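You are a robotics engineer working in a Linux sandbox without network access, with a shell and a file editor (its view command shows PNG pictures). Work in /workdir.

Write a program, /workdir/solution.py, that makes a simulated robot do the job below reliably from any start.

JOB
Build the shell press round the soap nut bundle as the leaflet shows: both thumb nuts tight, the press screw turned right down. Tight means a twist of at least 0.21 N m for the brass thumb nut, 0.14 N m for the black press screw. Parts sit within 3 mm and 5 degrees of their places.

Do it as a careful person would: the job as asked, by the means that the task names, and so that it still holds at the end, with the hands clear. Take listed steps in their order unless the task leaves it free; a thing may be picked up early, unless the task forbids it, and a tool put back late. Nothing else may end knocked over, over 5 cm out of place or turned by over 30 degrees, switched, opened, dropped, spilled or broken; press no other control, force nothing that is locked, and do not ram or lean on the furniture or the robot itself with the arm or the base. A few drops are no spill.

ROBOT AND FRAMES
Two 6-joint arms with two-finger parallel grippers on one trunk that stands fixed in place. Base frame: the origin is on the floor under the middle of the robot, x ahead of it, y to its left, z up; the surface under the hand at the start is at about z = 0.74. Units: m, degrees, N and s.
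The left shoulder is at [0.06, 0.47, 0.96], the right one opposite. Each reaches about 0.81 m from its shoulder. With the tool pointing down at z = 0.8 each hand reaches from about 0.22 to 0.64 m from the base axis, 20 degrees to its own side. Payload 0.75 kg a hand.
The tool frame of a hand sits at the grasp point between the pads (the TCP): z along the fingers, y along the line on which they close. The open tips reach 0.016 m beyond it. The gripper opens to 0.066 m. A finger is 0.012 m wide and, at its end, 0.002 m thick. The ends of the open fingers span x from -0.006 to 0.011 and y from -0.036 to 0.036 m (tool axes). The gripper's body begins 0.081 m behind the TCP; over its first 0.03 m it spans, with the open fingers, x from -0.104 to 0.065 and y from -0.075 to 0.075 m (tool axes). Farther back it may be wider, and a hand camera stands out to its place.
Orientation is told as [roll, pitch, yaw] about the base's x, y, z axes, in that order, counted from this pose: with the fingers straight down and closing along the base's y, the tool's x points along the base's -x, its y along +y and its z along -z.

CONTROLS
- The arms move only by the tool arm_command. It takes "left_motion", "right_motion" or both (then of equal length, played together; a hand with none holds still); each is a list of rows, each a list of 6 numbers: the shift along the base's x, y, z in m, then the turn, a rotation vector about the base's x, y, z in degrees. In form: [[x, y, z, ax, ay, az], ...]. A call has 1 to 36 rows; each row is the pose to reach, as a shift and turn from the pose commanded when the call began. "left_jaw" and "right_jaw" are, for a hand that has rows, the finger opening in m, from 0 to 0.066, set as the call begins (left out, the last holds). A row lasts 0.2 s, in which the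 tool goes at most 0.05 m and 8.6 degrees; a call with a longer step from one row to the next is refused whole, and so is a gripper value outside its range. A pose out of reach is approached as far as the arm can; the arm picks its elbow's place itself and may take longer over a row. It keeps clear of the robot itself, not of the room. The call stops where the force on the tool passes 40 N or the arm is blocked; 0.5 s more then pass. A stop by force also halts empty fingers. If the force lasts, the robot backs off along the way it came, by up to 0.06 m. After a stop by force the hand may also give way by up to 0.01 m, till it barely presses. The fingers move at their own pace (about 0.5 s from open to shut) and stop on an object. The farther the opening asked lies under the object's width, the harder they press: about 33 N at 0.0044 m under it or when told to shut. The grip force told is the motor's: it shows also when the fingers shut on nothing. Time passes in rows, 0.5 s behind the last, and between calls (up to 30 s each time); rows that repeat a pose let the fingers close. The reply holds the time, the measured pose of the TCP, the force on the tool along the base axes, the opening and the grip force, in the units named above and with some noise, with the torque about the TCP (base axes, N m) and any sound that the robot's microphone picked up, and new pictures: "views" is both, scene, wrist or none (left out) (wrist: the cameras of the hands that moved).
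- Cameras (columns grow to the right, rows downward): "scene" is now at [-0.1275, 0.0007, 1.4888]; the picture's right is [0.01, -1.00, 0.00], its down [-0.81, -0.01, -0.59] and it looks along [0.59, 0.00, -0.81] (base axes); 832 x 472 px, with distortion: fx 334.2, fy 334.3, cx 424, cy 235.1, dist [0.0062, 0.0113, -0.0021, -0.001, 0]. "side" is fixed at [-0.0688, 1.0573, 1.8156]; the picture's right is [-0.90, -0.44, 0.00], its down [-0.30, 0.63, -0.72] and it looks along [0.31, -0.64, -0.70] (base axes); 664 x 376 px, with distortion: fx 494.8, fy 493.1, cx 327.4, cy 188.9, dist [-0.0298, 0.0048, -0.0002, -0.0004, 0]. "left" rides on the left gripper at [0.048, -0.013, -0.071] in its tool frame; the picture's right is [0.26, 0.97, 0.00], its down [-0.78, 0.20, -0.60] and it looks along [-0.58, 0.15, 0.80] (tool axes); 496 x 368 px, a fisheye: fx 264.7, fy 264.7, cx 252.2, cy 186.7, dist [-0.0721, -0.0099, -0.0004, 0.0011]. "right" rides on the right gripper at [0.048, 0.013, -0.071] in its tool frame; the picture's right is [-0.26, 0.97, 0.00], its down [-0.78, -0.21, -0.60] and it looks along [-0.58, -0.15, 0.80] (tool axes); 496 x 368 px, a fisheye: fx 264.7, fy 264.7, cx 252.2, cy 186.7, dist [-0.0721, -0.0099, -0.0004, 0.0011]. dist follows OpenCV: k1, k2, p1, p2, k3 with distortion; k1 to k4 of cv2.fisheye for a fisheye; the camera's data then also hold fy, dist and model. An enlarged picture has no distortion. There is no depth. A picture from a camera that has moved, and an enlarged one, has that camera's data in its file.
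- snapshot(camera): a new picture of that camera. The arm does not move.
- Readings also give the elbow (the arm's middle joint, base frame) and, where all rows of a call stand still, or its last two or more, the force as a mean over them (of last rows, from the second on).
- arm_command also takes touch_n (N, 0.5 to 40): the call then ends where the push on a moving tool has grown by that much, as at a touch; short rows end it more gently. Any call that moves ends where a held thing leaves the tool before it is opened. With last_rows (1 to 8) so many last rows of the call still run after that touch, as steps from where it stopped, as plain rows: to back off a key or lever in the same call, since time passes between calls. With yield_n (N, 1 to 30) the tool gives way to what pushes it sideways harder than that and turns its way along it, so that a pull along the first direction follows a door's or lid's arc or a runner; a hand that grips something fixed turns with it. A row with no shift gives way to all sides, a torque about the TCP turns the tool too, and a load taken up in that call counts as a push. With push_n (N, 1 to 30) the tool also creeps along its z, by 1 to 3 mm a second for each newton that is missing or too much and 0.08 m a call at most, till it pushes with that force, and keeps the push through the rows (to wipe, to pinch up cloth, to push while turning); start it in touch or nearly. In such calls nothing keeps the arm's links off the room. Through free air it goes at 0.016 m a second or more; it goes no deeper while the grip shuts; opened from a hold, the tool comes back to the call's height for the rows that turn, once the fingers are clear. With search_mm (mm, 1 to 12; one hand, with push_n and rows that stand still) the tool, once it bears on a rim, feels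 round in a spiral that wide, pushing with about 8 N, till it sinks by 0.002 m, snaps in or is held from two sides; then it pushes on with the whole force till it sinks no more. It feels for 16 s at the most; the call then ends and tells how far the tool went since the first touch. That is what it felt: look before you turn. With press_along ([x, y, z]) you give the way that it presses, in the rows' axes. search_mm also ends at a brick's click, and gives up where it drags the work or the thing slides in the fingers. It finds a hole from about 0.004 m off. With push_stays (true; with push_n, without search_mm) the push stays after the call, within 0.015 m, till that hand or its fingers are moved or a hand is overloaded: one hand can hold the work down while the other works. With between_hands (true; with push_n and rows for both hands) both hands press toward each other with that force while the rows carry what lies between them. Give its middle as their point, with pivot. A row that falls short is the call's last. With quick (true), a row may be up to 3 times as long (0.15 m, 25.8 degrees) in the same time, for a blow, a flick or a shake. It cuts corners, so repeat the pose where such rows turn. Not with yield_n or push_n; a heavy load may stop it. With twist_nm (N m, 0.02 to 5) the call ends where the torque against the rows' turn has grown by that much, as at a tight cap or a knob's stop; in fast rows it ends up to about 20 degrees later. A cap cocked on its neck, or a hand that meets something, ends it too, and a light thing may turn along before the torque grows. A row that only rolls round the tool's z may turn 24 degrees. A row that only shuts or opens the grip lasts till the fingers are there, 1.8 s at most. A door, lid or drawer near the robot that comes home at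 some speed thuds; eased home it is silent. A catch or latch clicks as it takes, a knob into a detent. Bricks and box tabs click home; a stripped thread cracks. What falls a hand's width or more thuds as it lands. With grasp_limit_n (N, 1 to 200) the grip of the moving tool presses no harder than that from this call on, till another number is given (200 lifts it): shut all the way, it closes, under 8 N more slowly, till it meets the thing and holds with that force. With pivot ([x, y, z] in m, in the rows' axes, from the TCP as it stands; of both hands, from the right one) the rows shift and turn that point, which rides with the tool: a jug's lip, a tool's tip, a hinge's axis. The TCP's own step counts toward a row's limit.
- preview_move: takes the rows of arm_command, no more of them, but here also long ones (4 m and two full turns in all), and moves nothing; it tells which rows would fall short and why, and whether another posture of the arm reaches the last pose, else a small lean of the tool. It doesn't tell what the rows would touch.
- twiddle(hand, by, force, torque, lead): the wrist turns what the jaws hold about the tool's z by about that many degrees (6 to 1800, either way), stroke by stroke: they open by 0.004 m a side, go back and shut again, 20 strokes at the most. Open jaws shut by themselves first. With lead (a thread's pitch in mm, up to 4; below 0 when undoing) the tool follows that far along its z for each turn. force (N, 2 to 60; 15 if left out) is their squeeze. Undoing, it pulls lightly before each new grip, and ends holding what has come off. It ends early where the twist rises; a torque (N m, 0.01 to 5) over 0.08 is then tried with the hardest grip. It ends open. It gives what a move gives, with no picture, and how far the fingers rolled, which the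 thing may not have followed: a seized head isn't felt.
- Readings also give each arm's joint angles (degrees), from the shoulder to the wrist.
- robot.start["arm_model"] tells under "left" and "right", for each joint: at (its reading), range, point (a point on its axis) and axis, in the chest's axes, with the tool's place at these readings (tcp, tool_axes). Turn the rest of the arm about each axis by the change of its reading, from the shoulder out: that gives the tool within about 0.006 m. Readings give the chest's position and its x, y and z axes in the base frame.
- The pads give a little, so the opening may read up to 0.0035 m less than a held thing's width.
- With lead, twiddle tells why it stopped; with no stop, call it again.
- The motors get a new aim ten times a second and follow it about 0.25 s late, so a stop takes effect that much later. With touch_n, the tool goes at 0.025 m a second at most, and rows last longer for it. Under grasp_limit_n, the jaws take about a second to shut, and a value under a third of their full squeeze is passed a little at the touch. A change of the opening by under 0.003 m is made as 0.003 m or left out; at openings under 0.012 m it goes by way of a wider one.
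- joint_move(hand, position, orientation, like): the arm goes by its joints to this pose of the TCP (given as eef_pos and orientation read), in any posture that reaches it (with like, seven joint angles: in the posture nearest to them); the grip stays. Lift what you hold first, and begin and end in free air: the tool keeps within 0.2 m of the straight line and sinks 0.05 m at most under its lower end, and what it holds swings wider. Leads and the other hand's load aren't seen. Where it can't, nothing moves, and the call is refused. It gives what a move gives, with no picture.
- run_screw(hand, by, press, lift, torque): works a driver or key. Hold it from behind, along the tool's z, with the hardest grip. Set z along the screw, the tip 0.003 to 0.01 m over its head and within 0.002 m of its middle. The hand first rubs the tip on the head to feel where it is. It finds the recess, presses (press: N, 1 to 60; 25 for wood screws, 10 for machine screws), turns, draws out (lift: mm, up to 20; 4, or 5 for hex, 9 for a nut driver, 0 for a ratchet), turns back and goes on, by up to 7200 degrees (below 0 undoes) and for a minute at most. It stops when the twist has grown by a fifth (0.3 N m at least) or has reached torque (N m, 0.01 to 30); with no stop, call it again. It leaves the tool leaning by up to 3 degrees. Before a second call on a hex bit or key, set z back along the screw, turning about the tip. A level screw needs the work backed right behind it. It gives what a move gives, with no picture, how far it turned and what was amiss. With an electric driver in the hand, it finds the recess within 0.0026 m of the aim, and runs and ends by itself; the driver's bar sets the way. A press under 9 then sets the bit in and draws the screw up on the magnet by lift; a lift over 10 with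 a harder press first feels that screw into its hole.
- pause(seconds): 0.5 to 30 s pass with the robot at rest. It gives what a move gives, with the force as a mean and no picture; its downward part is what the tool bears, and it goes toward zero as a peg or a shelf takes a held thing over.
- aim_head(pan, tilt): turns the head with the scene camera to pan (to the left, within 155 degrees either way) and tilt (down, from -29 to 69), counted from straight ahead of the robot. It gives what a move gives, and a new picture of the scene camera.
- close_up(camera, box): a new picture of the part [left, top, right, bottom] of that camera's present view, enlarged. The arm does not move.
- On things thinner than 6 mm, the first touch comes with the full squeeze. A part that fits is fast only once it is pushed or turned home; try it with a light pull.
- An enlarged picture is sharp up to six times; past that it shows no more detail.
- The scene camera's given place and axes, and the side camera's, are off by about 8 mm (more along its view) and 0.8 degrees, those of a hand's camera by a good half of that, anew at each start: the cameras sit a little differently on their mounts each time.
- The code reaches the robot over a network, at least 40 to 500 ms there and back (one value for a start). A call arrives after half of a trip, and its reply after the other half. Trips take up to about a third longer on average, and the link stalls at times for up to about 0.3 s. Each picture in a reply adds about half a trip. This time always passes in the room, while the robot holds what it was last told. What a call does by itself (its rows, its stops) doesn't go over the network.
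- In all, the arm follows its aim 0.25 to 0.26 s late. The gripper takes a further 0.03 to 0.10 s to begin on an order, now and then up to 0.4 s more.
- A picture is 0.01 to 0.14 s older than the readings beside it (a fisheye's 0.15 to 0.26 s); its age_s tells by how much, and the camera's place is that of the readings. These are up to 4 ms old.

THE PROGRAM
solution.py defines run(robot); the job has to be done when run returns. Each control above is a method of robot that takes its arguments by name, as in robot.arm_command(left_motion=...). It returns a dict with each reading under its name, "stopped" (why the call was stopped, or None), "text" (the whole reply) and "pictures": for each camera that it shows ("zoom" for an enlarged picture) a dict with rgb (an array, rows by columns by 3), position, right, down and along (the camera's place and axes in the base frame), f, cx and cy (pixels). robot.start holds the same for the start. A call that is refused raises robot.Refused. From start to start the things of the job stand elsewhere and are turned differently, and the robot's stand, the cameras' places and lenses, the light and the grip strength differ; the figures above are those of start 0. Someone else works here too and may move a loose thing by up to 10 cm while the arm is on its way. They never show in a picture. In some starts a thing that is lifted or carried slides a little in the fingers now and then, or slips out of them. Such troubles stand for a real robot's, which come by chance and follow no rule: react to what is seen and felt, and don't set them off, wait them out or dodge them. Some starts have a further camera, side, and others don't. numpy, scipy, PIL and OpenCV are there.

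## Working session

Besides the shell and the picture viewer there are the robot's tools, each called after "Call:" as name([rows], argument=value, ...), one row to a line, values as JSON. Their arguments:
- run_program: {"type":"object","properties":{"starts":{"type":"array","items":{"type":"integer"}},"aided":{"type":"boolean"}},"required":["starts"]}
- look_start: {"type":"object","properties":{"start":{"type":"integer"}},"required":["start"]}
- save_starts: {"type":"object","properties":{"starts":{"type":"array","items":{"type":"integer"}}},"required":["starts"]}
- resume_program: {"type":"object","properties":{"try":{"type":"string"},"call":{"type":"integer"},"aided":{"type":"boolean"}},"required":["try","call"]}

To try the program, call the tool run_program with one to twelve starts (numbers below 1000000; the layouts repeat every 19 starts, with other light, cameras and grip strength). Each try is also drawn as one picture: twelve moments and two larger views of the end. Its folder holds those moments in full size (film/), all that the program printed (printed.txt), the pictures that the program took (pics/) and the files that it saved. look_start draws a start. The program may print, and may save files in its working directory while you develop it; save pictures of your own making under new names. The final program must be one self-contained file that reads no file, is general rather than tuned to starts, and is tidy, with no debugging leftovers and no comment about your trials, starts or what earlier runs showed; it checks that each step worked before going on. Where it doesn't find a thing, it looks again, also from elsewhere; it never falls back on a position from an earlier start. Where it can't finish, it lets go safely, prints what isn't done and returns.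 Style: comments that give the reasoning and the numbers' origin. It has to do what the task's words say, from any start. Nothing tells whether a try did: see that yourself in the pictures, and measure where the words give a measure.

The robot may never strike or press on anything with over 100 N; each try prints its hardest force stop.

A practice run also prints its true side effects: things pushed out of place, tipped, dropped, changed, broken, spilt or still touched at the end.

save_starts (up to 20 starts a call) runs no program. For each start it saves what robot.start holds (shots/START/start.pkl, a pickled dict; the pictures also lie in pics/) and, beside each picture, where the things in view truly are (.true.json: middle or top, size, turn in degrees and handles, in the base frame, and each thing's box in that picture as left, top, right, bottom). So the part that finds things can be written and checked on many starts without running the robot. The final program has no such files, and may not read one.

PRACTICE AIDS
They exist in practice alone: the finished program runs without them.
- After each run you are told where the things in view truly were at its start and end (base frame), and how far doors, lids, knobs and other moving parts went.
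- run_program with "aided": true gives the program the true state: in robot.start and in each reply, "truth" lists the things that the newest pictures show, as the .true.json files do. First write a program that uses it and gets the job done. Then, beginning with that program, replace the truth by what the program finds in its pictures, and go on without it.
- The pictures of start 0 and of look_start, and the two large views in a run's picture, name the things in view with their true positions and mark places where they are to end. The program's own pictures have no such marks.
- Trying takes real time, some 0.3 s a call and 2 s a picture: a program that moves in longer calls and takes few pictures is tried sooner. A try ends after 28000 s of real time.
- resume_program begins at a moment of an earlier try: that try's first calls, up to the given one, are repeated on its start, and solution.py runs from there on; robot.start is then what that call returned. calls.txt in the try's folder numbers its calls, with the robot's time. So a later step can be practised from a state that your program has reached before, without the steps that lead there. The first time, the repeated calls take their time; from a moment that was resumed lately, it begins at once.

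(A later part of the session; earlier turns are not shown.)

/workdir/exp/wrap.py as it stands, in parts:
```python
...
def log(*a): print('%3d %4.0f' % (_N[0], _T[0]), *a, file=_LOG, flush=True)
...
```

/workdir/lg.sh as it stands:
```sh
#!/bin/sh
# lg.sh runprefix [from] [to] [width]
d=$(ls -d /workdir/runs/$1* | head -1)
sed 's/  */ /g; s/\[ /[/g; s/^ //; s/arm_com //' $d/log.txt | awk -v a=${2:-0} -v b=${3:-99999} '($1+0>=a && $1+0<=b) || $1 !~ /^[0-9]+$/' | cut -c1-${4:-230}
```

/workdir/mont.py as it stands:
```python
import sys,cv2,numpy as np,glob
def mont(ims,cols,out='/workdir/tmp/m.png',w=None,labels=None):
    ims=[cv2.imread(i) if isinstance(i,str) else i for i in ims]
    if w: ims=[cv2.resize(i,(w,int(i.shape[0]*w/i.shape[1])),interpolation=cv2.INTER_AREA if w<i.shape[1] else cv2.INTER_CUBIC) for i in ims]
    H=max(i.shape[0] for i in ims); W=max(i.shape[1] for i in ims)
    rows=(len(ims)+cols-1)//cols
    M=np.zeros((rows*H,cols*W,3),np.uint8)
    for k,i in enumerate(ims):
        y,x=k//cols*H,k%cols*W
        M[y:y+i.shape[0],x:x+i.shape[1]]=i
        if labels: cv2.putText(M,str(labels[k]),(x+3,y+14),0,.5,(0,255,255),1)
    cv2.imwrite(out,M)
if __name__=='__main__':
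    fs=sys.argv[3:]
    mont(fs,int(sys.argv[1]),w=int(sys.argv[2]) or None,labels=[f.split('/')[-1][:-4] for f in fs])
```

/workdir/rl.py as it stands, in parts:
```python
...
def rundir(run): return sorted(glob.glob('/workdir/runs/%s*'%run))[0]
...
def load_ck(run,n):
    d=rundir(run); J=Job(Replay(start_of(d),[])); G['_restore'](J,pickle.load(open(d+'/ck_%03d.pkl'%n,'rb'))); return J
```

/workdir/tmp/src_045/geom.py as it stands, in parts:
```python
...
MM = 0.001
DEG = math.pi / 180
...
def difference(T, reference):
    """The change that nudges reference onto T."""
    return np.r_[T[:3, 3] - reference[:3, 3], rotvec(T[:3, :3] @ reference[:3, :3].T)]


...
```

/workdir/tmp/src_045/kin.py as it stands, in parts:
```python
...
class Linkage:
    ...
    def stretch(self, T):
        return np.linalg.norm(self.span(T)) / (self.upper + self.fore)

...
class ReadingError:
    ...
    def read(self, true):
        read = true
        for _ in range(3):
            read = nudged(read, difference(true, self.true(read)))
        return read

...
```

```bash
cd /workdir && grep -A3 "check_placed right bridge" runs/045_start54/log.txt | grep LOOK | sed 's/  */ /g' | cut -c1-190; echo; for r in runs/045_start* runs/040_start*; do echo -n "$(basename $r) "; grep -A3 "check_placed .* bridge" $r/log.txt | grep LOOK | head -1 | sed 's/  */ /g; s/.*LOOK//' | cut -c1-190; done; grep MOUNT runs/045_start54/log.txt; python3 mont.py 1 1100 runs/045_start54/looks/253.jpg runs/045_start54/looks/263.jpg runs/045_start54/looks/269.jpg
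```

```text
263 417 LOOK r d[ 0. -0.4 2.9 0. 0.3 -0. ] sup 0.81/431 | bridge sup 0.90 d[-0.3 -0.3 2.9 -0.4 0.3 0. ] [261.4 -38.1 872.5] t0.2 y-90.3 seat[-2.4 0.7 2.9] t0.2
306 478 LOOK r d[ 0.1 -0.4 2.6 -0.1 0.2 -0.1] sup 0.81/382 | bridge sup 0.91 d[-0. -0.2 2.8 -0.7 0.4 0. ] [262.8 -36.1 872.4] t0.5 y-90.4 seat[ 0.4 -0.6 2.8] t0.5
329 510 LOOK r d[-0.1 -2.1 2.5 -0. 0.3 0. ] sup 0.85/397 | bridge sup 0.92 d[-0.3 -2. 2.3 -0.6 0.5 0.1] [261.8 -37.9 872.9] t0.3 y-90.3 seat[-1.6 0. 3.3] t0.3
352 541 LOOK r d[-0.2 -1.1 2.4 -0.2 0.3 -0. ] sup 0.82/406 | bridge sup 0.95 d[-0.2 -1.1 2.1 -0.8 0.5 0.1] [261.6 -37.5 873. ] t0.5 y-90.3 seat[-1.6 0.1 3.4] t0.5
380 578 LOOK r d[-0.2 -2. 3.3 -0. 0.3 -0. ] sup 0.84/388 | bridge sup 0.93 d[-0.3 -1.9 2.1 -0.8 0.9 0.2] [261.9 -38.4 873.1] t0.7 y-90.0 seat[-1.9 -0.1 3.5] t0.7
406 613 LOOK r d[-0. -0.6 3.1 -0.2 0.3 -0.1] sup 0.83/392 | bridge sup 0.86 d[-0.3 -1. 2.8 -1. 0.1 0.2] [261.9 -37.4 873.1] t0.4 y-90.1 seat[-1.3 -0.3 3.5] t0.4
442 664 LOOK r d[ 0.1 -1.7 2.8 -0.1 0.2 -0.1] sup 0.85/387 | bridge sup 0.88 d[-0.2 -1.9 2.1 -0.7 0.3 0.1] [262. -37.5 873.1] t0.4 y-89.9 seat[-1. -0.5 3.5] t0.4
474 709 LOOK r d[-0.3 -1.8 2.1 -0.1 0.1 -0.1] sup 0.85/392 | bridge sup 0.85 d[-0.3 -1.3 1.2 -0.4 0.2 0.3] [262. -38. 873.1] t0.4 y-90.1 seat[-1.4 -0.6 3.5] t0.4
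511 762 LOOK r d[-0.4 -1.4 2.2 -0.1 0.2 -0.1] sup 0.86/383 | bridge sup 0.89 d[-0.1 -1.2 1.3 -0.6 0.3 0.2] [262.4 -37.8 873.1] t0.4 y-90.1 seat[-1. -0.9 3.5] t0.4
535 795 LOOK r d[-0.4 -1.6 2. -0. 0.1 0. ] sup 0.87/382 | bridge sup 0.87 d[-0.1 -1.5 1.2 -0.6 0.3 0.1] [262.1 -37.7 873.1] t0.4 y-90.1 seat[-1.2 -0.7 3.5] t0.4
558 826 LOOK r d[-0.5 -1.9 1.8 -0.1 0. 0. ] sup 0.86/383 | bridge sup 0.92 d[-0.3 -1.7 1. -1. 0.6 0.1] [261.7 -38.1 873. ] t0.4 y-89.9 seat[-1.3 -0.3 3.4] t0.4
583 862 LOOK r d[ 0.1 -0.4 2.3 -0.1 0.2 -0. ] sup 0.83/411 | bridge sup 0.83 d[ 0.2 -0.4 1.5 -0.7 0.4 0.1] [262.1 -36.9 873. ] t0.3 y-89.9 seat[-1. -0.6 3.4] t0.3
605 893 LOOK r d[-0.4 0. 1.7 -0.2 0. -0. ] sup 0.83/399 | bridge sup 0.90 d[-0.3 0.4 0.9 -0.7 0.5 0.1] [260.9 -36.3 872.9] t0.5 y-90.2 seat[-0.6 0.5 3.3] t0.5
660 974 LOOK r d[-0.4 -1.4 2.7 -0.2 0.1 -0. ] sup 0.83/390 | bridge sup 0.87 d[-0.5 -1.6 2.1 -0.8 0.5 0. ] [261.3 -37.7 873. ] t0.3 y-90.2 seat[-1.7 0.1 3.4] t0.3
682 1004 LOOK r d[-0.6 -1.4 1.7 -0.1 0.1 -0. ] sup 0.87/382 | bridge sup 0.84 d[-0.1 -1.4 1.1 -0.7 0.3 0.1] [262. -37.4 873.2] t0.4 y-90.0 seat[-1. -0.7 3.6] t0.4
706 1039 LOOK r d[-0.5 -0.9 1.7 -0.1 0. -0.1] sup 0.83/384 | bridge sup 0.82 d[-0.4 -0.7 0.8 -0.6 0.5 0.2] [261. -37. 873.] t0.6 y-90.1 seat[-0.6 0.3 3.4] t0.6
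754 1110 LOOK r d[-0.2 -0.2 2.7 0.1 0.2 0.1] sup 0.81/411 | bridge sup 0.86 d[ 0.1 -1.6 1.3 -0.4 0.6 -0. ] [262.5 -39.9 872.5] t0.4 y-90.0 seat[-0.7 -0.7 2.9] t0.4

045_start52  r d[0.3 0.3 0.6 0. 0.1 0. ] sup 0.78/426 | bridge sup 0.91 d[ 0.1 0.2 -0.1 -0.7 1.1 -0. ] [265.7 -41.2 869.6] t0.7 y92.2 seat[-0.6 0.1 0. ] t0.7
045_start53  r d[ 0.1 0.9 0.5 -0. -0. -0. ] sup 0.84/421 | bridge sup 0.94 d[ 0.4 -0. -1.6 -0.1 0.6 -0. ] [261.2 -43. 868.8] t0.5 y91.6 seat[-1.1 -0.4 -0.8] t0.5
045_start54  r d[ 0. -0.4 2.9 0. 0.3 -0. ] sup 0.81/431 | bridge sup 0.90 d[-0.3 -0.3 2.9 -0.4 0.3 0. ] [261.4 -38.1 872.5] t0.2 y-90.3 seat[-2.4 0.7 2.9] t0.2
045_start55 045_start56  r d[ 0.4 -0.5 0.9 0.1 0.1 0.1] sup 0.83/439 | bridge sup 0.86 d[ 0.3 0.1 1.3 -0.7 1.5 0. ] [264.2 -34.9 870.4] t1.4 y88.4 seat[-0.5 0.4 0.8] t1.4
045_start57  r d[-0.4 0.9 1.2 -0.1 -0. -0. ] sup 0.88/478 | bridge sup 0.93 d[-0.6 0.6 1. 0.1 0.8 -0.1] [261.1 -39.5 870. ] t0.6 y89.9 seat[-0.9 0.4 0.4] t0.6
045_start58 045_start59  r d[-0.2 -0.2 0.8 -0.1 0. -0.1] sup 0.82/481 | bridge sup 0.85 d[-0.2 -0.7 0.9 -0.3 1.3 -0. ] [264.4 -39.8 869.7] t1.1 y-92.5 seat[-0.8 0.5 0.1] t1.1
045_start60  r d[-0.1 0.3 0.1 -0. -0.1 -0. ] sup 0.80/430 | bridge sup 0.82 d[ 0.1 -0.2 0.2 -0.1 0.8 -0. ] [267.2 -34.9 870.3] t0.9 y-89.2 seat[0.1 0.7 0.7] t0.9
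045_start61  l d[ 0.9 -0.3 1.1 0.3 -0. -0. ] sup 0.79/455 | bridge sup 0.97 d[ 0.2 -0.4 1.4 0.9 1.4 -0.1] [260.2 -41.5 870.5] t1.2 y91.4 seat[1. 0.6 0.9] t1.2
045_start62  r d[-0.1 -0.1 0.5 -0.1 0.1 0. ] sup 0.80/531 | bridge sup 0.90 d[-0.9 -0.7 0.1 -0.8 -0.3 0. ] [260.7 -37.8 869.4] t0.6 y89.8 seat[ 0. -0. -0.2] t0.6
045_start63  r d[ 0.7 -0.2 0.5 0.1 0.1 -0.6] sup 0.74/455 | bridge sup 0.84 d[ 0.3 -0. 0.1 -0.8 1.4 -0.4] [262.2 -40.6 870. ] t1.3 y-89.1 seat[-0.9 0.2 0.4] t1.3
040_start19  r d[ 0.3 -0.3 0.4 -0. 0.1 0.1] sup 0.80/498 | bridge sup 0.79 d[ 0.5 -0.2 -0.2 -0.5 1.2 0.1] [264.1 -37.4 869.5] t1.1 y91.5 seat[-0.3 -0.3 -0.1] t1.1 TRUE[264 -33 876] y92 t0
040_start20  l d[ 0.2 -0.3 0.3 0. -0. -0. ] sup 0.82/437 | bridge sup 0.98 d[ 0.6 0.2 -0.5 0.8 0.4 -0.1] [265.7 -37.6 868.9] t0.4 y85.8 seat[-0.7 -0.6 -0.2] t0.4 TRUE[263 -35 876] y86 t0
040_start21  r d[-1.2 0.5 2.1 -0.4 -1. -0.2] sup 0.86/408 | bridge sup 0.82 d[-0.7 -1.1 1.2 -0.9 1.4 -0.2] [263.2 -40.5 871.4] t1.3 y-90.5 seat[-1.9 0.2 1.8] t1.3 TRUE[266 -29 876] y-90 t0
040_start22  r d[-0. -1.1 3.1 0.1 0.3 0. ] sup 0.83/426 | bridge sup 0.92 d[-0.5 -0.6 2. -0.3 1.3 -0.1] [261.1 -39.4 872.1] t1.0 y-95.1 seat[-2.4 -0.4 2.5] t1.0 TRUE[260 -53 876] y85 t0
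040_start23  l d[ 1.8 -0. -0.1 0. 0.1 -0.1] sup 0.77/464 | bridge sup 0.90 d[ 0.8 -0.5 -1. 0.7 2.4 -0.1] [261.7 -41.5 868.7] t2.1 y90.8 seat[-0. 0.1 -0.3] t2.1 TRUE[268 -32 876] y-89 t0
040_start24  r d[ 0.4 0.1 0.5 0.1 0.1 -0.1] sup 0.87/519 | bridge sup 0.90 d[ 0.1 0.1 -0.9 -0.1 0.6 -0.1] [268.2 -33.3 869.4] t0.6 y88.8 seat[-0.9 -0.2 -0.2] t0.6 TRUE[263 -29 876] y-91 t0
040_start25  r d[-0.1 -0.8 0.6 0. -0. -0.1] sup 0.78/362 | bridge sup 0.96 d[ 0.1 0.7 0.2 -1. 1.4 -0.5] [261.1 -48.6 869.9] t1.2 y89.1 seat[0.5 0.2 0.3] t1.2 TRUE[254 -49 876] y-90 t0
040_start26  r d[ 0.1 -0.4 3.5 -0.2 0.3 -0.1] sup 0.74/386 | bridge sup 0.85 d[-0.2 -1.3 3.6 -0.4 0.6 -0. ] [272.4 -35.5 872.8] t0.3 y94.2 seat[-0.9 -0.6 3.2] t0.3 TRUE[270 -22 876] y-85 t0
040_start27 040_start29  r d[-0.5 -0. 3.3 -0.3 0. -0.2] sup 0.80/441 | bridge sup 0.86 d[-0.5 -0.1 1.2 -0.5 -0.1 0.1] [255. -39.2 872.3] t0.3 y91.7 seat[-1.8 0.3 2.7] t0.3 TRUE[257 -35 876] y92 t0
040_start37  r d[-0.1 -0.2 0.3 0.1 0. -0.1] sup 0.79/478 | bridge sup 0.75 d[ 0.1 0.3 0.9 -1. 2.8 -0. ] [263.5 -36.5 870.2] t2.5 y89.2 seat[-0.1 -0.2 0.6] t2.5 TRUE[259 -41 876] y-91 t0
040_start38  r d[ 0.5 -0. 2.6 -0. 0.4 -0. ] sup 0.80/465 | bridge sup 0.91 d[-0.3 -0.4 1.6 -0.3 0.7 0.1] [262.6 -39.2 871.9] t0.6 y90.2 seat[-0.7 0.5 2.3] t0.6 TRUE[260 -33 876] y91 t0
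  4    6 MOUNT left [-0.7  1.8 -3.1  0.4  0.4 -0.4]
  5    6 MOUNT right [ 9.   2.8 -5.1 -0.1  0.3  0.1]
```

View /workdir/tmp/m.png

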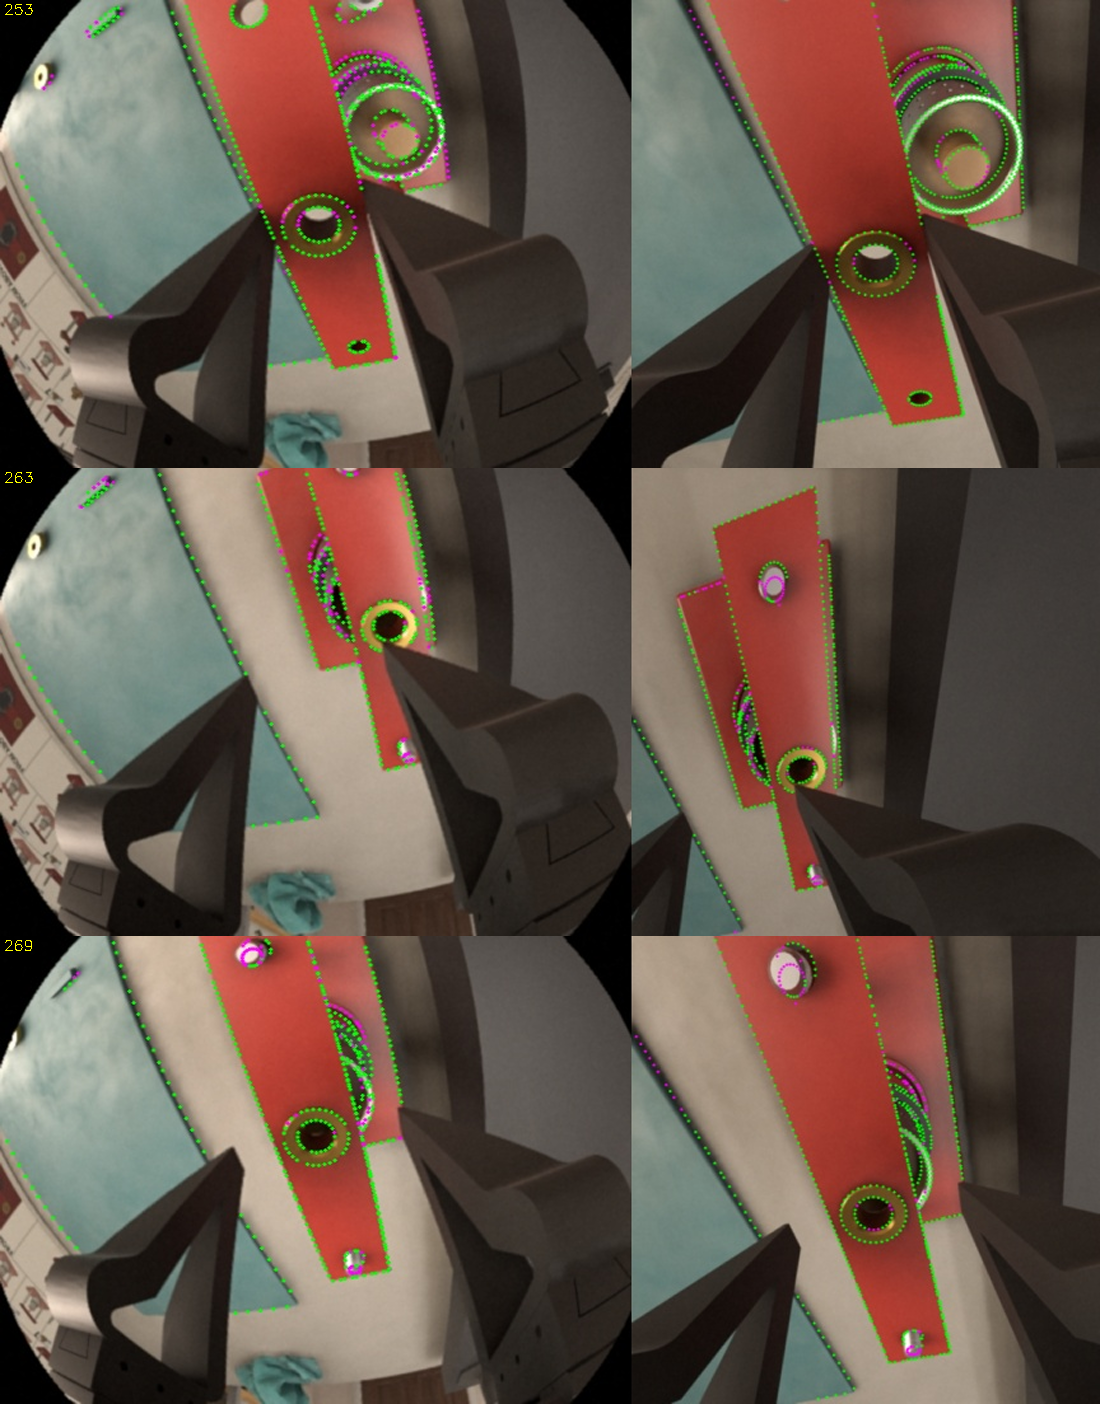

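```bash
cd /workdir && ./lg.sh 045_start55 232 267 230 | grep -v "joint_m\|TRUTH"; echo; ./lg.sh 045_start58 300 428 200 | grep -v "joint_m\|TRUTH\|settled" | head -120
```

```text
232 419 l [270.5 -23.2 893.6] o16.4 F[1 -2 2] w[-2 83 0] ram[0.5 0.2 20.8] 
232 419 settled [0.5 -0. 1.2] rot [0. -0.1 0.1]
234 419 LOOK l d[0.8 -0.4 -0.2 -0.1 0.2 -0.1] sup 0.86/546 | ram sup 0.97 d[-0. 0. 0.2 -0.1 0.1 -0. ] 
235 422 l [271.4 -24.2 883.5] o16.4 F[1 -2 2] w[-2 81 0] ram[-0.5 -0.1 10.6] 
236 424 l [271.5 -24.2 873.6] o16.4 F[1 -1 10] w[-2 79 0] ram[-0.7 -0.2 0.8] 
236 424 == release left
237 426 l [271.5 -24.4 873.6] o16.4 F[3 -6 2] w[-2 79 0] ram[-0.9 -0.2 0.8] 
238 428 l [271.6 -24.7 872.8] o31.5 F[1 -5 0] w[-2 79 0] 
239 430 l [271.7 -24.1 898. ] o31.5 F[0 -2 -2] w[-2 83 0] 
239 430 == check_placed left ram
241 430 LOOK l d[-0.3 0.6 0.1 -0.1 -0.1 0.1] sup 0.76/772 | ram sup 0.95 d[-0.1 0.8 -0.6 0.4 0.3 0. ] [271.1 -23.2 834.1] t0.1 seat[-0.5 -0.2 0.1] t0.1
241 430 == fit bridge
241 430 PLAN bridge right lean 0 skew 0 None
241 430 == pick right bridge
242 436 l [252.5 496.7 1063.7] o31.5 F[3 0 2] w[0 94 -7] 
243 437 l [251.7 496.7 1063.4] o31.5 F[3 0 2] w[0 94 -7] 
244 442 r [399.9 -139.8 815.9] o53.9 F[-4 -3 1] w[-3 65 -57] 
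246 442 LOOK r d[0.4 0.3 1.9 0.5 1. 0.2] sup 0.81/512 | bridge sup 0.98 d[0.5 -0.7 1.1 -0.4 0.1 -0.2] [405. -141. 758.5] t5.3 y106.4
247 445 r [404.8 -137.1 789.8] o53.9 F[0 0 3] w[-5 60 -55] 
249 445 LOOK r d[-0.5 0. -0.2 -0. -0.3 0. ] sup 0.84/438 | bridge sup 0.94 d[-0.1 -0.4 -0.1 -0.2 0.4 -0. ] [404.9 -141.4 758.4] t5.4 y106.4
250 448 r [404.5 -136.9 779.5] o53.9 F[1 1 2] w[-5 59 -55] 
251 450 r [404. -139.6 777.5] o53.9 F[0 0 1] w[-6 59 -55] 
251 450 settled [0.9 0.4 0.7] rot [-0.4 -0.1 0.3]
252 451 r [404.4 -139.1 776.9] o29.7 F[2 3 6] w[-6 58 -55] tw0.01 g33 
253 454 r [400.8 -141.9 801.6] o29.7 F[1 0 -8] w[-5 63 -55] bri[-123.8 -125.8 -86.4] 
253 454 == insert right
254 458 r [304.6 -18.5 928.6] o0.0 F[0 1 3] w[-1 80 -28] bri[4.7 -33.9 40.4] stopped in row 17 (right hand): the held thing left the tool; the commanded
254 458 TEXT {} heard: thud
254 458 !! SETBACK in send : a move ended early: stopped in row 17 (right hand): the held thing left the tool; the commanded pose is now the measured one
254 458 == recover
255 459 r [304.4 -18.7 928.5] o0.0 F[-1 -2 -2] w[-1 81 -28] 
256 460 r [304.4 -19.4 928.6] o16.1 F[-3 -5 -1] w[-1 81 -28] 
257 463 r [303.7 -18.7 978.6] o16.1 F[0 0 -3] w[-1 91 -28] 
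259 469 r [250.9 -498.5 1050.5] o16.1 F[4 0 1] w[1 92 -8] 
263 469 SURVEY fra[270.6 -22.1 739.2] t0.0 y91.4 | bri[360.2 -10.9 742.6] t13.7 y85.0 | nut[542.2 -101.1 747.9] t0.0 | nut[507.3 -212. 747.9] t0.0 | scr[594.7 -136. 748.1] t0.0 y27.8
263 469 == fit bridge
263 469 !! SETBACK in plan : no arm can bring the bridge to its place
263 469 == recover
267 469 SURVEY fra[270.6 -22.1 739.2] t0.0 y91.5 | bri[359.6 -10.9 743.5] t13.8 y84.8 | nut[542.1 -101.1 747.9] t0.0 | nut[507.3 -212. 747.9] t0.0 | scr[594.7 -136. 748.2] t0.0 y27.8
267 469 == fit bridge
267 469 !! SETBACK in plan : no arm can bring the bridge to its place
267 469 == recover

300 566 r [396.5 -145.4 776.3] o53.8 F[-1 0 2] w[-20 46 -7] 
301 568 r [398. -144.3 776. ] o53.8 F[0 0 1] w[-20 45 -6] 
302 569 r [396.4 -148. 773. ] o53.8 F[-2 -4 2] w[-20 45 -7] 
303 571 r [395.8 -148.1 773.7] o53.8 F[-2 -3 2] w[-21 45 -6] 
304 573 r [395.4 -147.8 773.6] o30.7 F[-3 -3 4] w[-20 45 -7] tw0.08 g33 
305 575 r [390.4 -149.7 798. ] o29.9 F[0 2 -9] w[-19 49 -9] bri[102.7 145.2 -90.3] 
305 575 == set_down right
306 580 r [470.8 -52.5 789.6] o29.9 F[1 1 -3] w[10 71 43] bri[-4.5 210.4 -99.8] 
307 581 r [470.7 -52.6 789.1] o29.9 F[2 1 -2] w[10 71 43] bri[-4.4 210.3 -100.3] 
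309 581 LOOK r d[-0.6 -1.5 -0. -0. 0.2 0.4] sup 0.80/125 | bridge sup 0.88 d[-1. 0.2 1.8 -4.2 -2.5 -0.2] 
310 584 r [468.7 -52.3 773.5] o29.9 F[-10 -9 -2] w[8 80 46] bri[-3.6 208.6 -117.7] 
311 586 r [470.5 -49.8 773.2] o29.9 F[-6 -6 -2] w[8 82 46] bri[-6.2 210. -118. ] 
312 588 r [470.2 -49.4 771.8] o29.9 F[-5 -6 5] w[8 82 46] bri[-6.7 209.6 -119.4] 
312 588 == release right
313 590 r [472.2 -47.6 777.7] o29.9 F[1 1 -3] w[8 82 46] bri[-8.7 211.7 -113.6] 
314 591 r [471.5 -48.4 772. ] o43.7 F[8 7 -2] w[8 81 45] 
315 594 r [477.1 -51.2 811.9] o43.7 F[6 5 -3] w[8 87 46] 
317 594 LOOK r d[0.2 0.1 4.1 1. -0.5 -0.3] sup 0.85/356 | bridge sup 0.98 d[0.1 1.2 -2.4 -0.5 0.2 -0.2] [472.3 -45.1 753.7] t0.0 y0.2
317 594 PLAN bridge right lean 15 skew 0 None
317 594 == pick right bridge
318 597 r [457.1 -43.4 823.8] o53.8 F[8 10 -1] w[-11 68 57] 
320 597 LOOK r d[-0.4 -0.1 2.3 0.4 -0.2 -0.1] sup 0.83/405 | bridge sup 0.96 d[-0.7 0.4 -0.1 -0. 0. -0.1] [471.6 -44.7 753.5] t0.0 y0.1
321 601 r [463. -45.3 792. ] o53.8 F[-6 -7 1] w[-12 65 58] 
323 601 LOOK r d[-0.3 1.5 -0.1 0. -0.4 0. ] sup 0.85/400 | bridge sup 0.90 d[0.2 0.6 -0.1 -1.1 -0.4 0.1] [471.8 -44.1 753.4] t1.2 y0.2
324 604 r [468. -44.4 773.8] o53.8 F[-6 -7 2] w[-12 66 58] 
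325 605 r [468.5 -44.1 774. ] o29.9 F[-2 0 3] w[-12 66 58] tw0.03 g33 
326 608 r [469.4 -42.2 808.6] o0.0 F[-7 -8 1] w[-12 70 57] bri[-12.9 211.8 -81.6] stopped in row 8 (right hand): the held thing left the tool; the commanded 
326 608 !! SETBACK in send : a move ended early: stopped in row 8 (right hand): the held thing left the tool; the commanded pose is now the measured one
326 608 == recover
327 609 r [469.5 -42.1 808.7] o0.0 F[-5 -7 -1] w[-12 70 57] 
328 611 r [469.4 -41.9 809.3] o16.1 F[-6 -7 0] w[-12 71 57] 
329 614 r [457.3 -39.8 859. ] o16.1 F[6 8 -1] w[-11 76 57] 
331 620 r [251.4 -499.6 1051.5] o16.1 F[4 -1 2] w[2 91 -2] 
332 621 r [251.2 -499.9 1051.4] o16.1 F[3 -1 0] w[2 91 -2] 
336 621 SURVEY fra[261.2 -36.7 739.4] t0.0 y-94.8 | bri[469.3 -49.4 748.1] t0.0 y-0.2 | nut[517.1 -124.1 747.9] t0.0 | nut[559. -255.7 747.9] t0.0 | scr[595. -181.8 748.2] t0.0 y27.9
336 621 == fit bridge
336 621 PLAN bridge right lean -8 skew 0 None
336 621 == pick right bridge
337 632 r [489.7 -201.6 920.4] o54.1 F[-6 -4 -1] w[-3 79 -94] 
338 634 r [456.3 -54.2 801.8] o54.1 F[-7 -8 1] w[-4 74 -127] 
340 634 LOOK r d[-0.8 -0.9 -4.9 -0.4 1. 0.2] sup 0.85/634 | bridge sup 0.93 d[0.1 0.5 0.1 0. 0. 0.2] [469.4 -48.9 748.3] t0.0 y0.0
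341 638 r [462.4 -49.3 780. ] o54.1 F[-6 -7 2] w[-5 71 -127] 
343 638 LOOK r d[-0.3 0.2 -0.3 -0. 0. 0.1] sup 0.85/571 | bridge sup 0.98 d[-0.1 0. -0. -0. -0. 0.1] [469.3 -48.9 748.2] t0.0 y0.1
344 641 r [465.4 -49.1 767. ] o54.1 F[-7 -8 2] w[-5 70 -127] 
345 642 r [465.7 -48.4 766.6] o29.9 F[-2 -3 3] w[-5 70 -127] tw-0.01 g33 
346 645 r [463.5 -50.1 786.7] o29.9 F[1 1 -7] w[-5 74 -127] bri[-4.1 208.6 -101.3] 
346 645 == insert right
347 647 r [452.6 -61.2 787. ] o29.9 F[4 4 -3] w[-4 79 -128] bri[8.9 197.8 -101.1] stopped in row 5 (right hand): the force on the tool passed its limit at 40
347 647 !! SETBACK in send : a move ended early: stopped in row 5 (right hand): the force on the tool passed its limit at 40 N (the readings are from after the stop); the commanded pose is now the mea
347 647 == recover
348 648 r [452.9 -61. 786.3] o29.9 F[3 3 -3] w[-4 78 -128] bri[8.6 198.1 -101.8] 
349 650 r [451.2 -61.9 826.8] o29.9 F[1 1 -8] w[-4 86 -128] bri[10.1 196.2 -61.3] 
351 654 r [451.1 -111.2 785.6] o29.9 F[-4 -4 -3] w[-4 86 -120] bri[61.3 198.2 -102.3] stopped in row 6 (right hand): the force on the tool passed its limit at 40
351 654 !! SETBACK in send : a move ended early: stopped in row 6 (right hand): the force on the tool passed its limit at 40 N (the readings are from after the stop); the commanded pose is now the mea
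351 654 == recover
352 655 r [450.4 -111.9 781.7] o29.9 F[6 5 -4] w[-4 85 -120] bri[62. 197.6 -106.2] 
353 657 r [449.1 -113.6 824.3] o29.9 F[1 1 -7] w[-4 91 -120] bri[63.9 196.2 -63.6] 
355 663 r [427.3 -369.1 1013.5] o29.9 F[7 3 -3] w[-1 92 -56] bri[318.6 193.7 125.5] 
356 668 r [250.6 -497.3 1053.7] o29.9 F[4 -1 -2] w[2 92 -2] bri[458.3 29.6 165.5] 
360 668 SURVEY fra[261.2 -36.6 739.3] t0.0 y-94.9 | bri[249.5 -496.6 1035.1] t7.5 y-179.9 | nut[517.3 -124.9 747.9] t0.0 | nut[559. -255.7 747.9] t0.0 | scr[595. -181.7 748.2] t0.0 y27.9
360 668 == set_down right
361 675 r [466.1 -320.3 986.5] o29.9 F[-6 -3 -6] w[-2 82 -66] bri[267.1 228.5 99. ] 
362 680 r [463. -59.1 773.3] o29.9 F[-7 -8 -1] w[-5 72 -127] bri[6.1 206.4 -114. ] 
363 681 r [463. -58.8 773.3] o29.9 F[-7 -7 0] w[-5 72 -127] bri[5.8 206.3 -114. ] 
365 681 LOOK r d[-1. -1. -0.3 0.1 -0.5 0.2] sup 0.77/230 | bridge sup 0.95 d[-0.8 -0.5 5.9 0.9 1.1 -0. ] 
366 684 r [465.8 -49.7 774.3] o29.9 F[-6 -7 -3] w[-4 76 -128] bri[-3. 209.7 -119. ] 
367 686 r [467.6 -45.6 779.2] o29.9 F[2 2 -3] w[-4 76 -128] bri[-7.4 211.3 -114. ] 
368 687 r [467.5 -47.4 779.2] o29.9 F[-3 -4 -3] w[-4 77 -128] bri[-5.4 211.4 -114. ] 
369 689 r [466.1 -48.7 773.5] o29.9 F[-3 -4 5] w[-4 77 -128] bri[-3.8 209.9 -119.7] 
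369 689 == release right
370 691 r [465.9 -48.7 773.9] o29.9 F[-4 -4 -4] w[-4 77 -128] bri[-3.9 209.7 -119.3] 
371 692 r [466.9 -48. 776.4] o43.7 F[-4 -5 0] w[-4 77 -128] 
372 694 r [465.7 -45. 806.5] o43.7 F[6 6 -2] w[-4 81 -128] 
374 694 LOOK r d[0.8 -0.7 -0.4 0.2 0.4 -0.2] sup 0.83/569 | bridge sup 0.94 d[1.2 -0.9 -0.8 0.3 -0.3 -0.1] [470.1 -50. 748.8] t0.0 y-0.0
374 694 == fit bridge
374 694 PLAN bridge right lean -8 skew 0 None
374 694 == pick right bridge
375 698 r [460.4 -48.6 816.2] o53.8 F[9 10 -2] w[-5 75 -127] 
377 698 LOOK r d[0.3 -0.2 -0.1 0.1 0.2 -0.1] sup 0.83/671 | bridge sup 0.92 d[0.1 -0.2 0.1 0. -0. -0.1] [470.2 -50.2 748.9] t0.0 y-0.1
378 701 r [465.2 -49.4 790.1] o53.8 F[0 1 2] w[-5 71 -127] 
380 701 LOOK r d[0.3 0.3 -0.5 -0.1 0.1 0. ] sup 0.86/606 | bridge sup 0.92 d[-0.1 0.5 -0.2 0. 0. 0.1] [470.2 -49.7 748.7] t0.0 y-0.1
381 704 r [465.2 -50.5 765.4] o53.8 F[-8 -8 2] w[-5 71 -127] 
382 706 r [467.7 -50.3 766.4] o53.8 F[-3 -2 2] w[-5 70 -127] 
383 708 r [466.9 -51.4 766.9] o53.8 F[-7 -7 1] w[-5 71 -127] 
384 710 r [467.8 -49.9 768.9] o53.8 F[-7 -7 1] w[-5 71 -127] 
385 712 r [467.9 -49.7 769. ] o29.9 F[-2 -2 3] w[-5 71 -127] tw0.07 g33 
386 714 r [462.8 -54. 777.2] o29.9 F[6 6 -10] w[-4 75 -128] bri[1.1 206.2 -112.7] 
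386 714 == insert right
387 716 r [455.7 -62.4 774.8] o29.9 F[1 3 -4] w[-4 78 -128] bri[10.8 199.2 -115.1] stopped in row 4 (right hand): the force on the tool passed its limit at 40
387 716 !! SETBACK in send : a move ended early: stopped in row 4 (right hand): the force on the tool passed its limit at 40 N (the readings are from after the stop); the commanded pose is now the mea
387 716 == recover
388 717 r [455.9 -62.1 774.5] o29.9 F[2 2 -3] w[-4 77 -128] bri[10.5 199.4 -115.4] 
389 720 r [454.4 -62.8 815.1] o29.9 F[1 2 -7] w[-4 85 -128] bri[11.6 197.6 -74.9] 
391 722 r [455.6 -108.9 780.6] o29.9 F[-7 -7 -2] w[-3 85 -119] bri[59.1 200.5 -109.1] stopped in row 6 (right hand): the force on the tool passed its limit at 40
391 722 !! SETBACK in send : a move ended early: stopped in row 6 (right hand): the force on the tool passed its limit at 40 N (the readings are from after the stop); the commanded pose is now the mea
391 722 == recover
392 724 r [454.6 -107.3 781. ] o29.9 F[-7 -6 -2] w[-3 85 -119] bri[57.7 199.4 -108.7] 
393 726 r [453.5 -104.6 825.8] o29.9 F[5 5 -7] w[-3 93 -120] bri[55.3 198.1 -63.9] 
395 730 r [460.3 -161.4 807.2] o29.9 F[-8 -6 -4] w[-3 92 -107] bri[112.4 207.3 -82. ] stopped in row 7 (right hand): the force on the tool passed its limit at 40
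395 730 !! SETBACK in send : a move ended early: stopped in row 7 (right hand): the force on the tool passed its limit at 40 N (the readings are from after the stop); the commanded pose is now the mea
395 730 == recover
396 731 r [460.3 -159.8 806.7] o29.9 F[2 1 -3] w[-3 92 -107] bri[110.7 207.3 -82.5] 
397 733 r [460.5 -160.2 851.2] o29.9 F[6 6 -6] w[-3 100 -108] bri[111.4 207.4 -37.9] 
399 739 r [397.9 -408.9 1035.2] o29.9 F[7 2 -2] w[0 95 -43] bri[360.2 166.6 145.4] 
400 743 r [251.6 -497.9 1051.4] o29.9 F[4 1 -1] w[2 91 -2] bri[459.9 30.7 161.4] 
404 743 SURVEY fra[261.2 -36.6 739.3] t0.0 y-94.9 | bri[252. -497.6 1031. ] t7.5 y-179.9 | nut[516.8 -127.8 747.9] t0.0 | nut[559. -255.7 747.9] t0.0 | scr[595. -181.7 748.1] t0.0 y27.9
404 743 == set_down right
405 750 r [465.5 -321.9 986.5] o29.9 F[-6 -2 -6] w[-2 82 -66] bri[267.2 228.4 97.3] 
406 755 r [465.8 -58.2 778.1] o29.9 F[-8 -9 -2] w[-6 74 -128] bri[4.8 207.7 -111. ] 
407 756 r [466.1 -57.3 777.9] o29.9 F[-8 -9 -1] w[-6 74 -128] bri[3.8 208. -111.2] 
409 756 LOOK r d[-1.3 -0.1 -0.1 -0.1 -0.5 0.4] sup 0.78/239 | bridge sup 0.94 d[0.7 -0.1 0.6 0.8 6.5 0.1] 
410 760 r [463.7 -49.2 770.4] o29.9 F[-6 -7 -2] w[0 84 -130] bri[-3.7 205.3 -119.5] 
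411 762 r [466. -50.5 775.3] o29.9 F[-8 -9 -2] w[0 86 -130] bri[-2.6 207.7 -114.6] 
411 762 TEXT {} right hand out of reach, approached as far as the arm can: row 6 (row 6: joint 2 at its end (1 is at the shoulder); short by 0.004 m and 0.0 degrees)
411 762 !! SETBACK in send : a move ended early: right hand out of reach, approached as far as the arm can
411 762 == recover
412 763 r [466.1 -50.4 775.3] o29.9 F[-8 -7 -3] w[0 86 -130] bri[-2.7 207.8 -114.6] 
413 766 r [466.8 -50. 834.1] o29.9 F[-1 -1 -4] w[0 96 -131] bri[-3.4 208.5 -55.7] 
415 769 r [479.7 -119.9 779.2] o29.9 F[3 2 -4] w[1 96 -115] bri[68.1 223.9 -110.3] stopped in row 7 (right hand): the force on the tool passed its limit at 40
415 769 !! SETBACK in send : a move ended early: stopped in row 7 (right hand): the force on the tool passed its limit at 40 N (the readings are from after the stop); the commanded pose is now the mea
```

```bash
cd /workdir && export OMP_NUM_THREADS=1 && export PYTHONPATH=/workdir:$PYTHONPATH; cat > tmp/t66.py <<'EOF'
from rl import *
import re
run='045_start58'; d=rundir(run); L=open(d+'/log.txt').read().split('\n')
for f in sorted(glob.glob(d+'/ck_*.pkl')):
    n=int(f[-7:-4])
    if n<285: continue
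    J=load_ck(run,n); a=J.arms[1]; k=a.linkage
    l=[x for x in L if re.match(r'\s*%d\s.* r \['%n,x)]
    print(n,'read',(a.read[:3,3]/MM).round(),'true',(a.hand.position/MM).round(),'stretch %.3f cmd %.3f'%(k.stretch(a.read),k.stretch(a.command)),(a.joints/DEG).round(),'exp',(a.expected/DEG).round()[:3],'cmd-read',(difference(a.command,a.read)/U).round(),re.findall(r'w\[.*?\]',l[0]) if l else '')
print(k.upper,k.fore,k.hand)
EOF
python3 tmp/t66.py; ./lg.sh 045_start58 283 300 200 | grep -v "joint_m\|TRUTH\|settled"
```

```text
286 read [ 262. -483. 1056.] true [ 247. -498. 1054.] stretch 0.595 cmd 0.601 [ -6. -18. 107.   3.  92.  -2.] exp [ -6. -17. 107.] cmd-read [ 3. -0.  4. -0. -1. -0.] 
289 read [ 262. -483. 1056.] true [ 247. -498. 1054.] stretch 0.595 cmd 0.601 [ -6. -18. 107.   3.  92.  -2.] exp [ -6. -17. 107.] cmd-read [ 3. -0.  4. -0. -1. -0.] 
291 read [ 262. -483. 1056.] true [ 247. -498. 1054.] stretch 0.595 cmd 0.601 [ -6. -18. 107.   3.  92.  -2.] exp [ -6. -17. 107.] cmd-read [ 3. -0.  4. -0. -1. -0.] 
305 read [ 404. -143.  797.] true [ 390. -150.  798.] stretch 0.755 cmd 0.761 [ 49.  46.  82. -19.  49.  -9.] exp [49. 45. 82.] cmd-read [ 9.  8. 26.  2. -2. -0.] ['w[-19  49  -9]']
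312 read [483. -39. 772.] true [470. -49. 772.] stretch 0.990 cmd 0.990 [43. 81. 16.  8. 81. 46.] exp [43. 81. 18.] cmd-read [ 3.  4.  7.  1. -1. -0.] ['w[ 8 82 46]']
317 read [490. -40. 812.] true [477. -51. 816.] stretch 0.995 cmd 0.996 [42. 80. 11.  8. 87. 46.] exp [42. 79. 13.] cmd-read [ 5.  6. 28.  2. -2. -0.] 
326 read [483. -34. 802.] true [469. -42. 809.] stretch 0.960 cmd 0.960 [ 49.  70.  32. -12.  70.  57.] exp [49. 70. 32.] cmd-read [0. 0. 0. 0. 0. 0.] ['w[-12  70  57]']
336 read [ 270. -486. 1053.] true [ 251. -500. 1051.] stretch 0.600 cmd 0.600 [ -6. -16. 106.   2.  91.  -2.] exp [ -6. -16. 106.] cmd-read [-2.  1.  3.  0. -1.  0.] 
346 read [477. -41. 786.] true [463. -50. 787.] stretch 0.969 cmd 0.971 [  47.   73.   29.   -5.   75. -127.] exp [47. 73. 29.] cmd-read [ 8. 10. 41.  3. -3.  0.] ['w[  -5   74 -127]']
347 read [466. -52. 787.] true [453. -61. 787.] stretch 0.967 cmd 0.967 [  47.   73.   29.   -4.   79. -128.] exp [47. 73. 29.] cmd-read [0. 0. 0. 0. 0. 0.] ['w[  -4   79 -128]']
351 read [ 464. -102.  786.] true [ 451. -111.  786.] stretch 0.961 cmd 0.961 [  44.   72.   32.   -3.   86. -120.] exp [44. 72. 32.] cmd-read [0. 0. 0. 0. 0. 0.] ['w[  -4   86 -120]']
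360 read [ 268. -484. 1055.] true [ 251. -497. 1054.] stretch 0.600 cmd 0.601 [ -5. -16. 106.   2.  92.  -2.] exp [ -5. -16. 106.] cmd-read [ 0. -0.  4.  0. -1. -0.] 
369 read [480. -39. 773.] true [466. -49. 774.] stretch 0.979 cmd 0.978 [  47.   77.   23.   -4.   77. -128.] exp [47. 77. 25.] cmd-read [ 3.  3.  7.  1. -1. -0.] ['w[  -4   77 -128]']
374 read [480. -35. 806.] true [467. -46. 806.] stretch 0.983 cmd 0.984 [  47.   75.   21.   -4.   81. -128.] exp [47. 75. 22.] cmd-read [ 3.  7. 27.  2. -2.  0.] 
386 read [476. -44. 777.] true [463. -54. 777.] stretch 0.970 cmd 0.973 [  47.   75.   28.   -4.   75. -128.] exp [47. 73. 28.] cmd-read [12. 12. 53.  4. -4.  0.] ['w[  -4   75 -128]']
387 read [469. -52. 775.] true [456. -62. 775.] stretch 0.969 cmd 0.969 [  47.   74.   29.   -4.   78. -128.] exp [47. 74. 29.] cmd-read [0. 0. 0. 0. 0. 0.] ['w[  -4   78 -128]']
391 read [468. -98. 781.] true [ 456. -109.  781.] stretch 0.964 cmd 0.964 [  43.   73.   31.   -3.   85. -119.] exp [43. 73. 31.] cmd-read [0. 0. 0. 0. 0. 0.] ['w[  -3   85 -119]']
395 read [ 473. -150.  808.] true [ 460. -161.  807.] stretch 0.956 cmd 0.956 [  39.   69.   34.   -3.   93. -107.] exp [39. 69. 34.] cmd-read [0. 0. 0. 0. 0. 0.] ['w[  -3   92 -107]']
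404 read [ 269. -484. 1052.] true [ 252. -498. 1051.] stretch 0.598 cmd 0.600 [ -6. -16. 107.   2.  91.  -2.] exp [ -6. -16. 107.] cmd-read [-1. -1.  6. -0. -1. -0.] 
411 read [480. -40. 775.] true [466. -51. 775.] stretch 0.994 cmd 0.994 [  46.   82.   13.    0.   85. -130.] exp [46. 82. 13.] cmd-read [0. 0. 0. 0. 0. 0.] ['w[   0   86 -130]']
415 read [ 494. -109.  780.] true [ 480. -120.  779.] stretch 0.994 cmd 0.994 [  39.   82.   12.    1.   96. -115.] exp [39. 82. 12.] cmd-read [0. 0. 0. 0. 0. 0.] ['w[   1   96 -115]']
424 read [ 269. -482. 1063.] true [ 253. -497. 1062.] stretch 0.610 cmd 0.613 [ -5. -17. 105.   2.  93.  -2.] exp [ -5. -17. 105.] cmd-read [ 1.  0.  5.  0. -1. -0.] 
428 read [ 269. -482. 1063.] true [ 253. -497. 1062.] stretch 0.610 cmd 0.613 [ -5. -17. 105.   2.  93.  -2.] exp [ -5. -17. 105.] cmd-read [ 1.  0.  5.  0. -1. -0.] 
0.3058699560270672 0.29997601570792287 0.19972964226674014
284 533 LOOK l d[0.5 0. 0. -0. 0.1 -0.1] sup 0.84/554 | ram sup 0.97 d[0. -0. -0. 0. 0. 0.] 
285 536 l [262. -36.8 882.1] o16.6 F[2 -4 2] w[-1 78 2] ram[-1.3 0.2 10.2] 
286 538 l [262.3 -37.4 872.1] o16.6 F[1 -1 5] w[-1 76 2] ram[-0.5 0.6 0.2] 
286 538 == release left
287 540 l [262.2 -37.4 872.1] o16.6 F[3 -9 2] w[-1 76 2] ram[-0.5 0.5 0.2] 
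288 541 l [262.6 -36.3 871.3] o31.7 F[3 -8 0] w[-1 76 2] 
289 543 l [263.3 -35.3 900.2] o31.7 F[0 0 -3] w[-2 81 2] 
289 543 == check_placed left ram
291 543 LOOK l d[-0.2 -0.2 0.2 0.1 -0.2 0.1] sup 0.77/784 | ram sup 0.92 d[0. -0.1 0. 0.7 0.3 0.1] [262.1 -37.2 834.2] t0.4 seat[-0.3 0.7 0.2] t0.4
291 543 == fit bridge
291 543 PLAN bridge right lean 0 skew 10 (array([470. , -49.3, 748. ]), 0)
291 543 == pick right bridge
292 554 l [260.8 491.4 1068.5] o31.7 F[4 0 2] w[1 93 -12] 
293 555 l [250.9 495.4 1065.9] o31.7 F[4 0 1] w[1 93 -13] 
294 559 r [378.7 -153.2 813.3] o53.8 F[-3 -4 2] w[-20 44 -8] 
296 559 LOOK r d[-0.6 0.6 -0.3 -0.1 0. 0. ] sup 0.84/544 | bridge sup 0.97 d[0.3 -1.8 -1.4 -3.1 2.2 -2.9] [401.8 -151.1 754.6] t26.1 y74.7
297 563 r [391.4 -147.6 786.6] o53.8 F[-4 -5 1] w[-19 48 -8] 
299 563 LOOK r d[0.1 1.3 0.5 -0.1 0.1 -0.3] sup 0.85/522 | bridge sup 0.94 d[0.2 1.2 0.5 -0.1 -0.6 -0.2] [402. -149.8 755. ] t26.7 y74.5
300 566 r [396.5 -145.4 776.3] o53.8 F[-1 0 2] w[-20 46 -7] 
```

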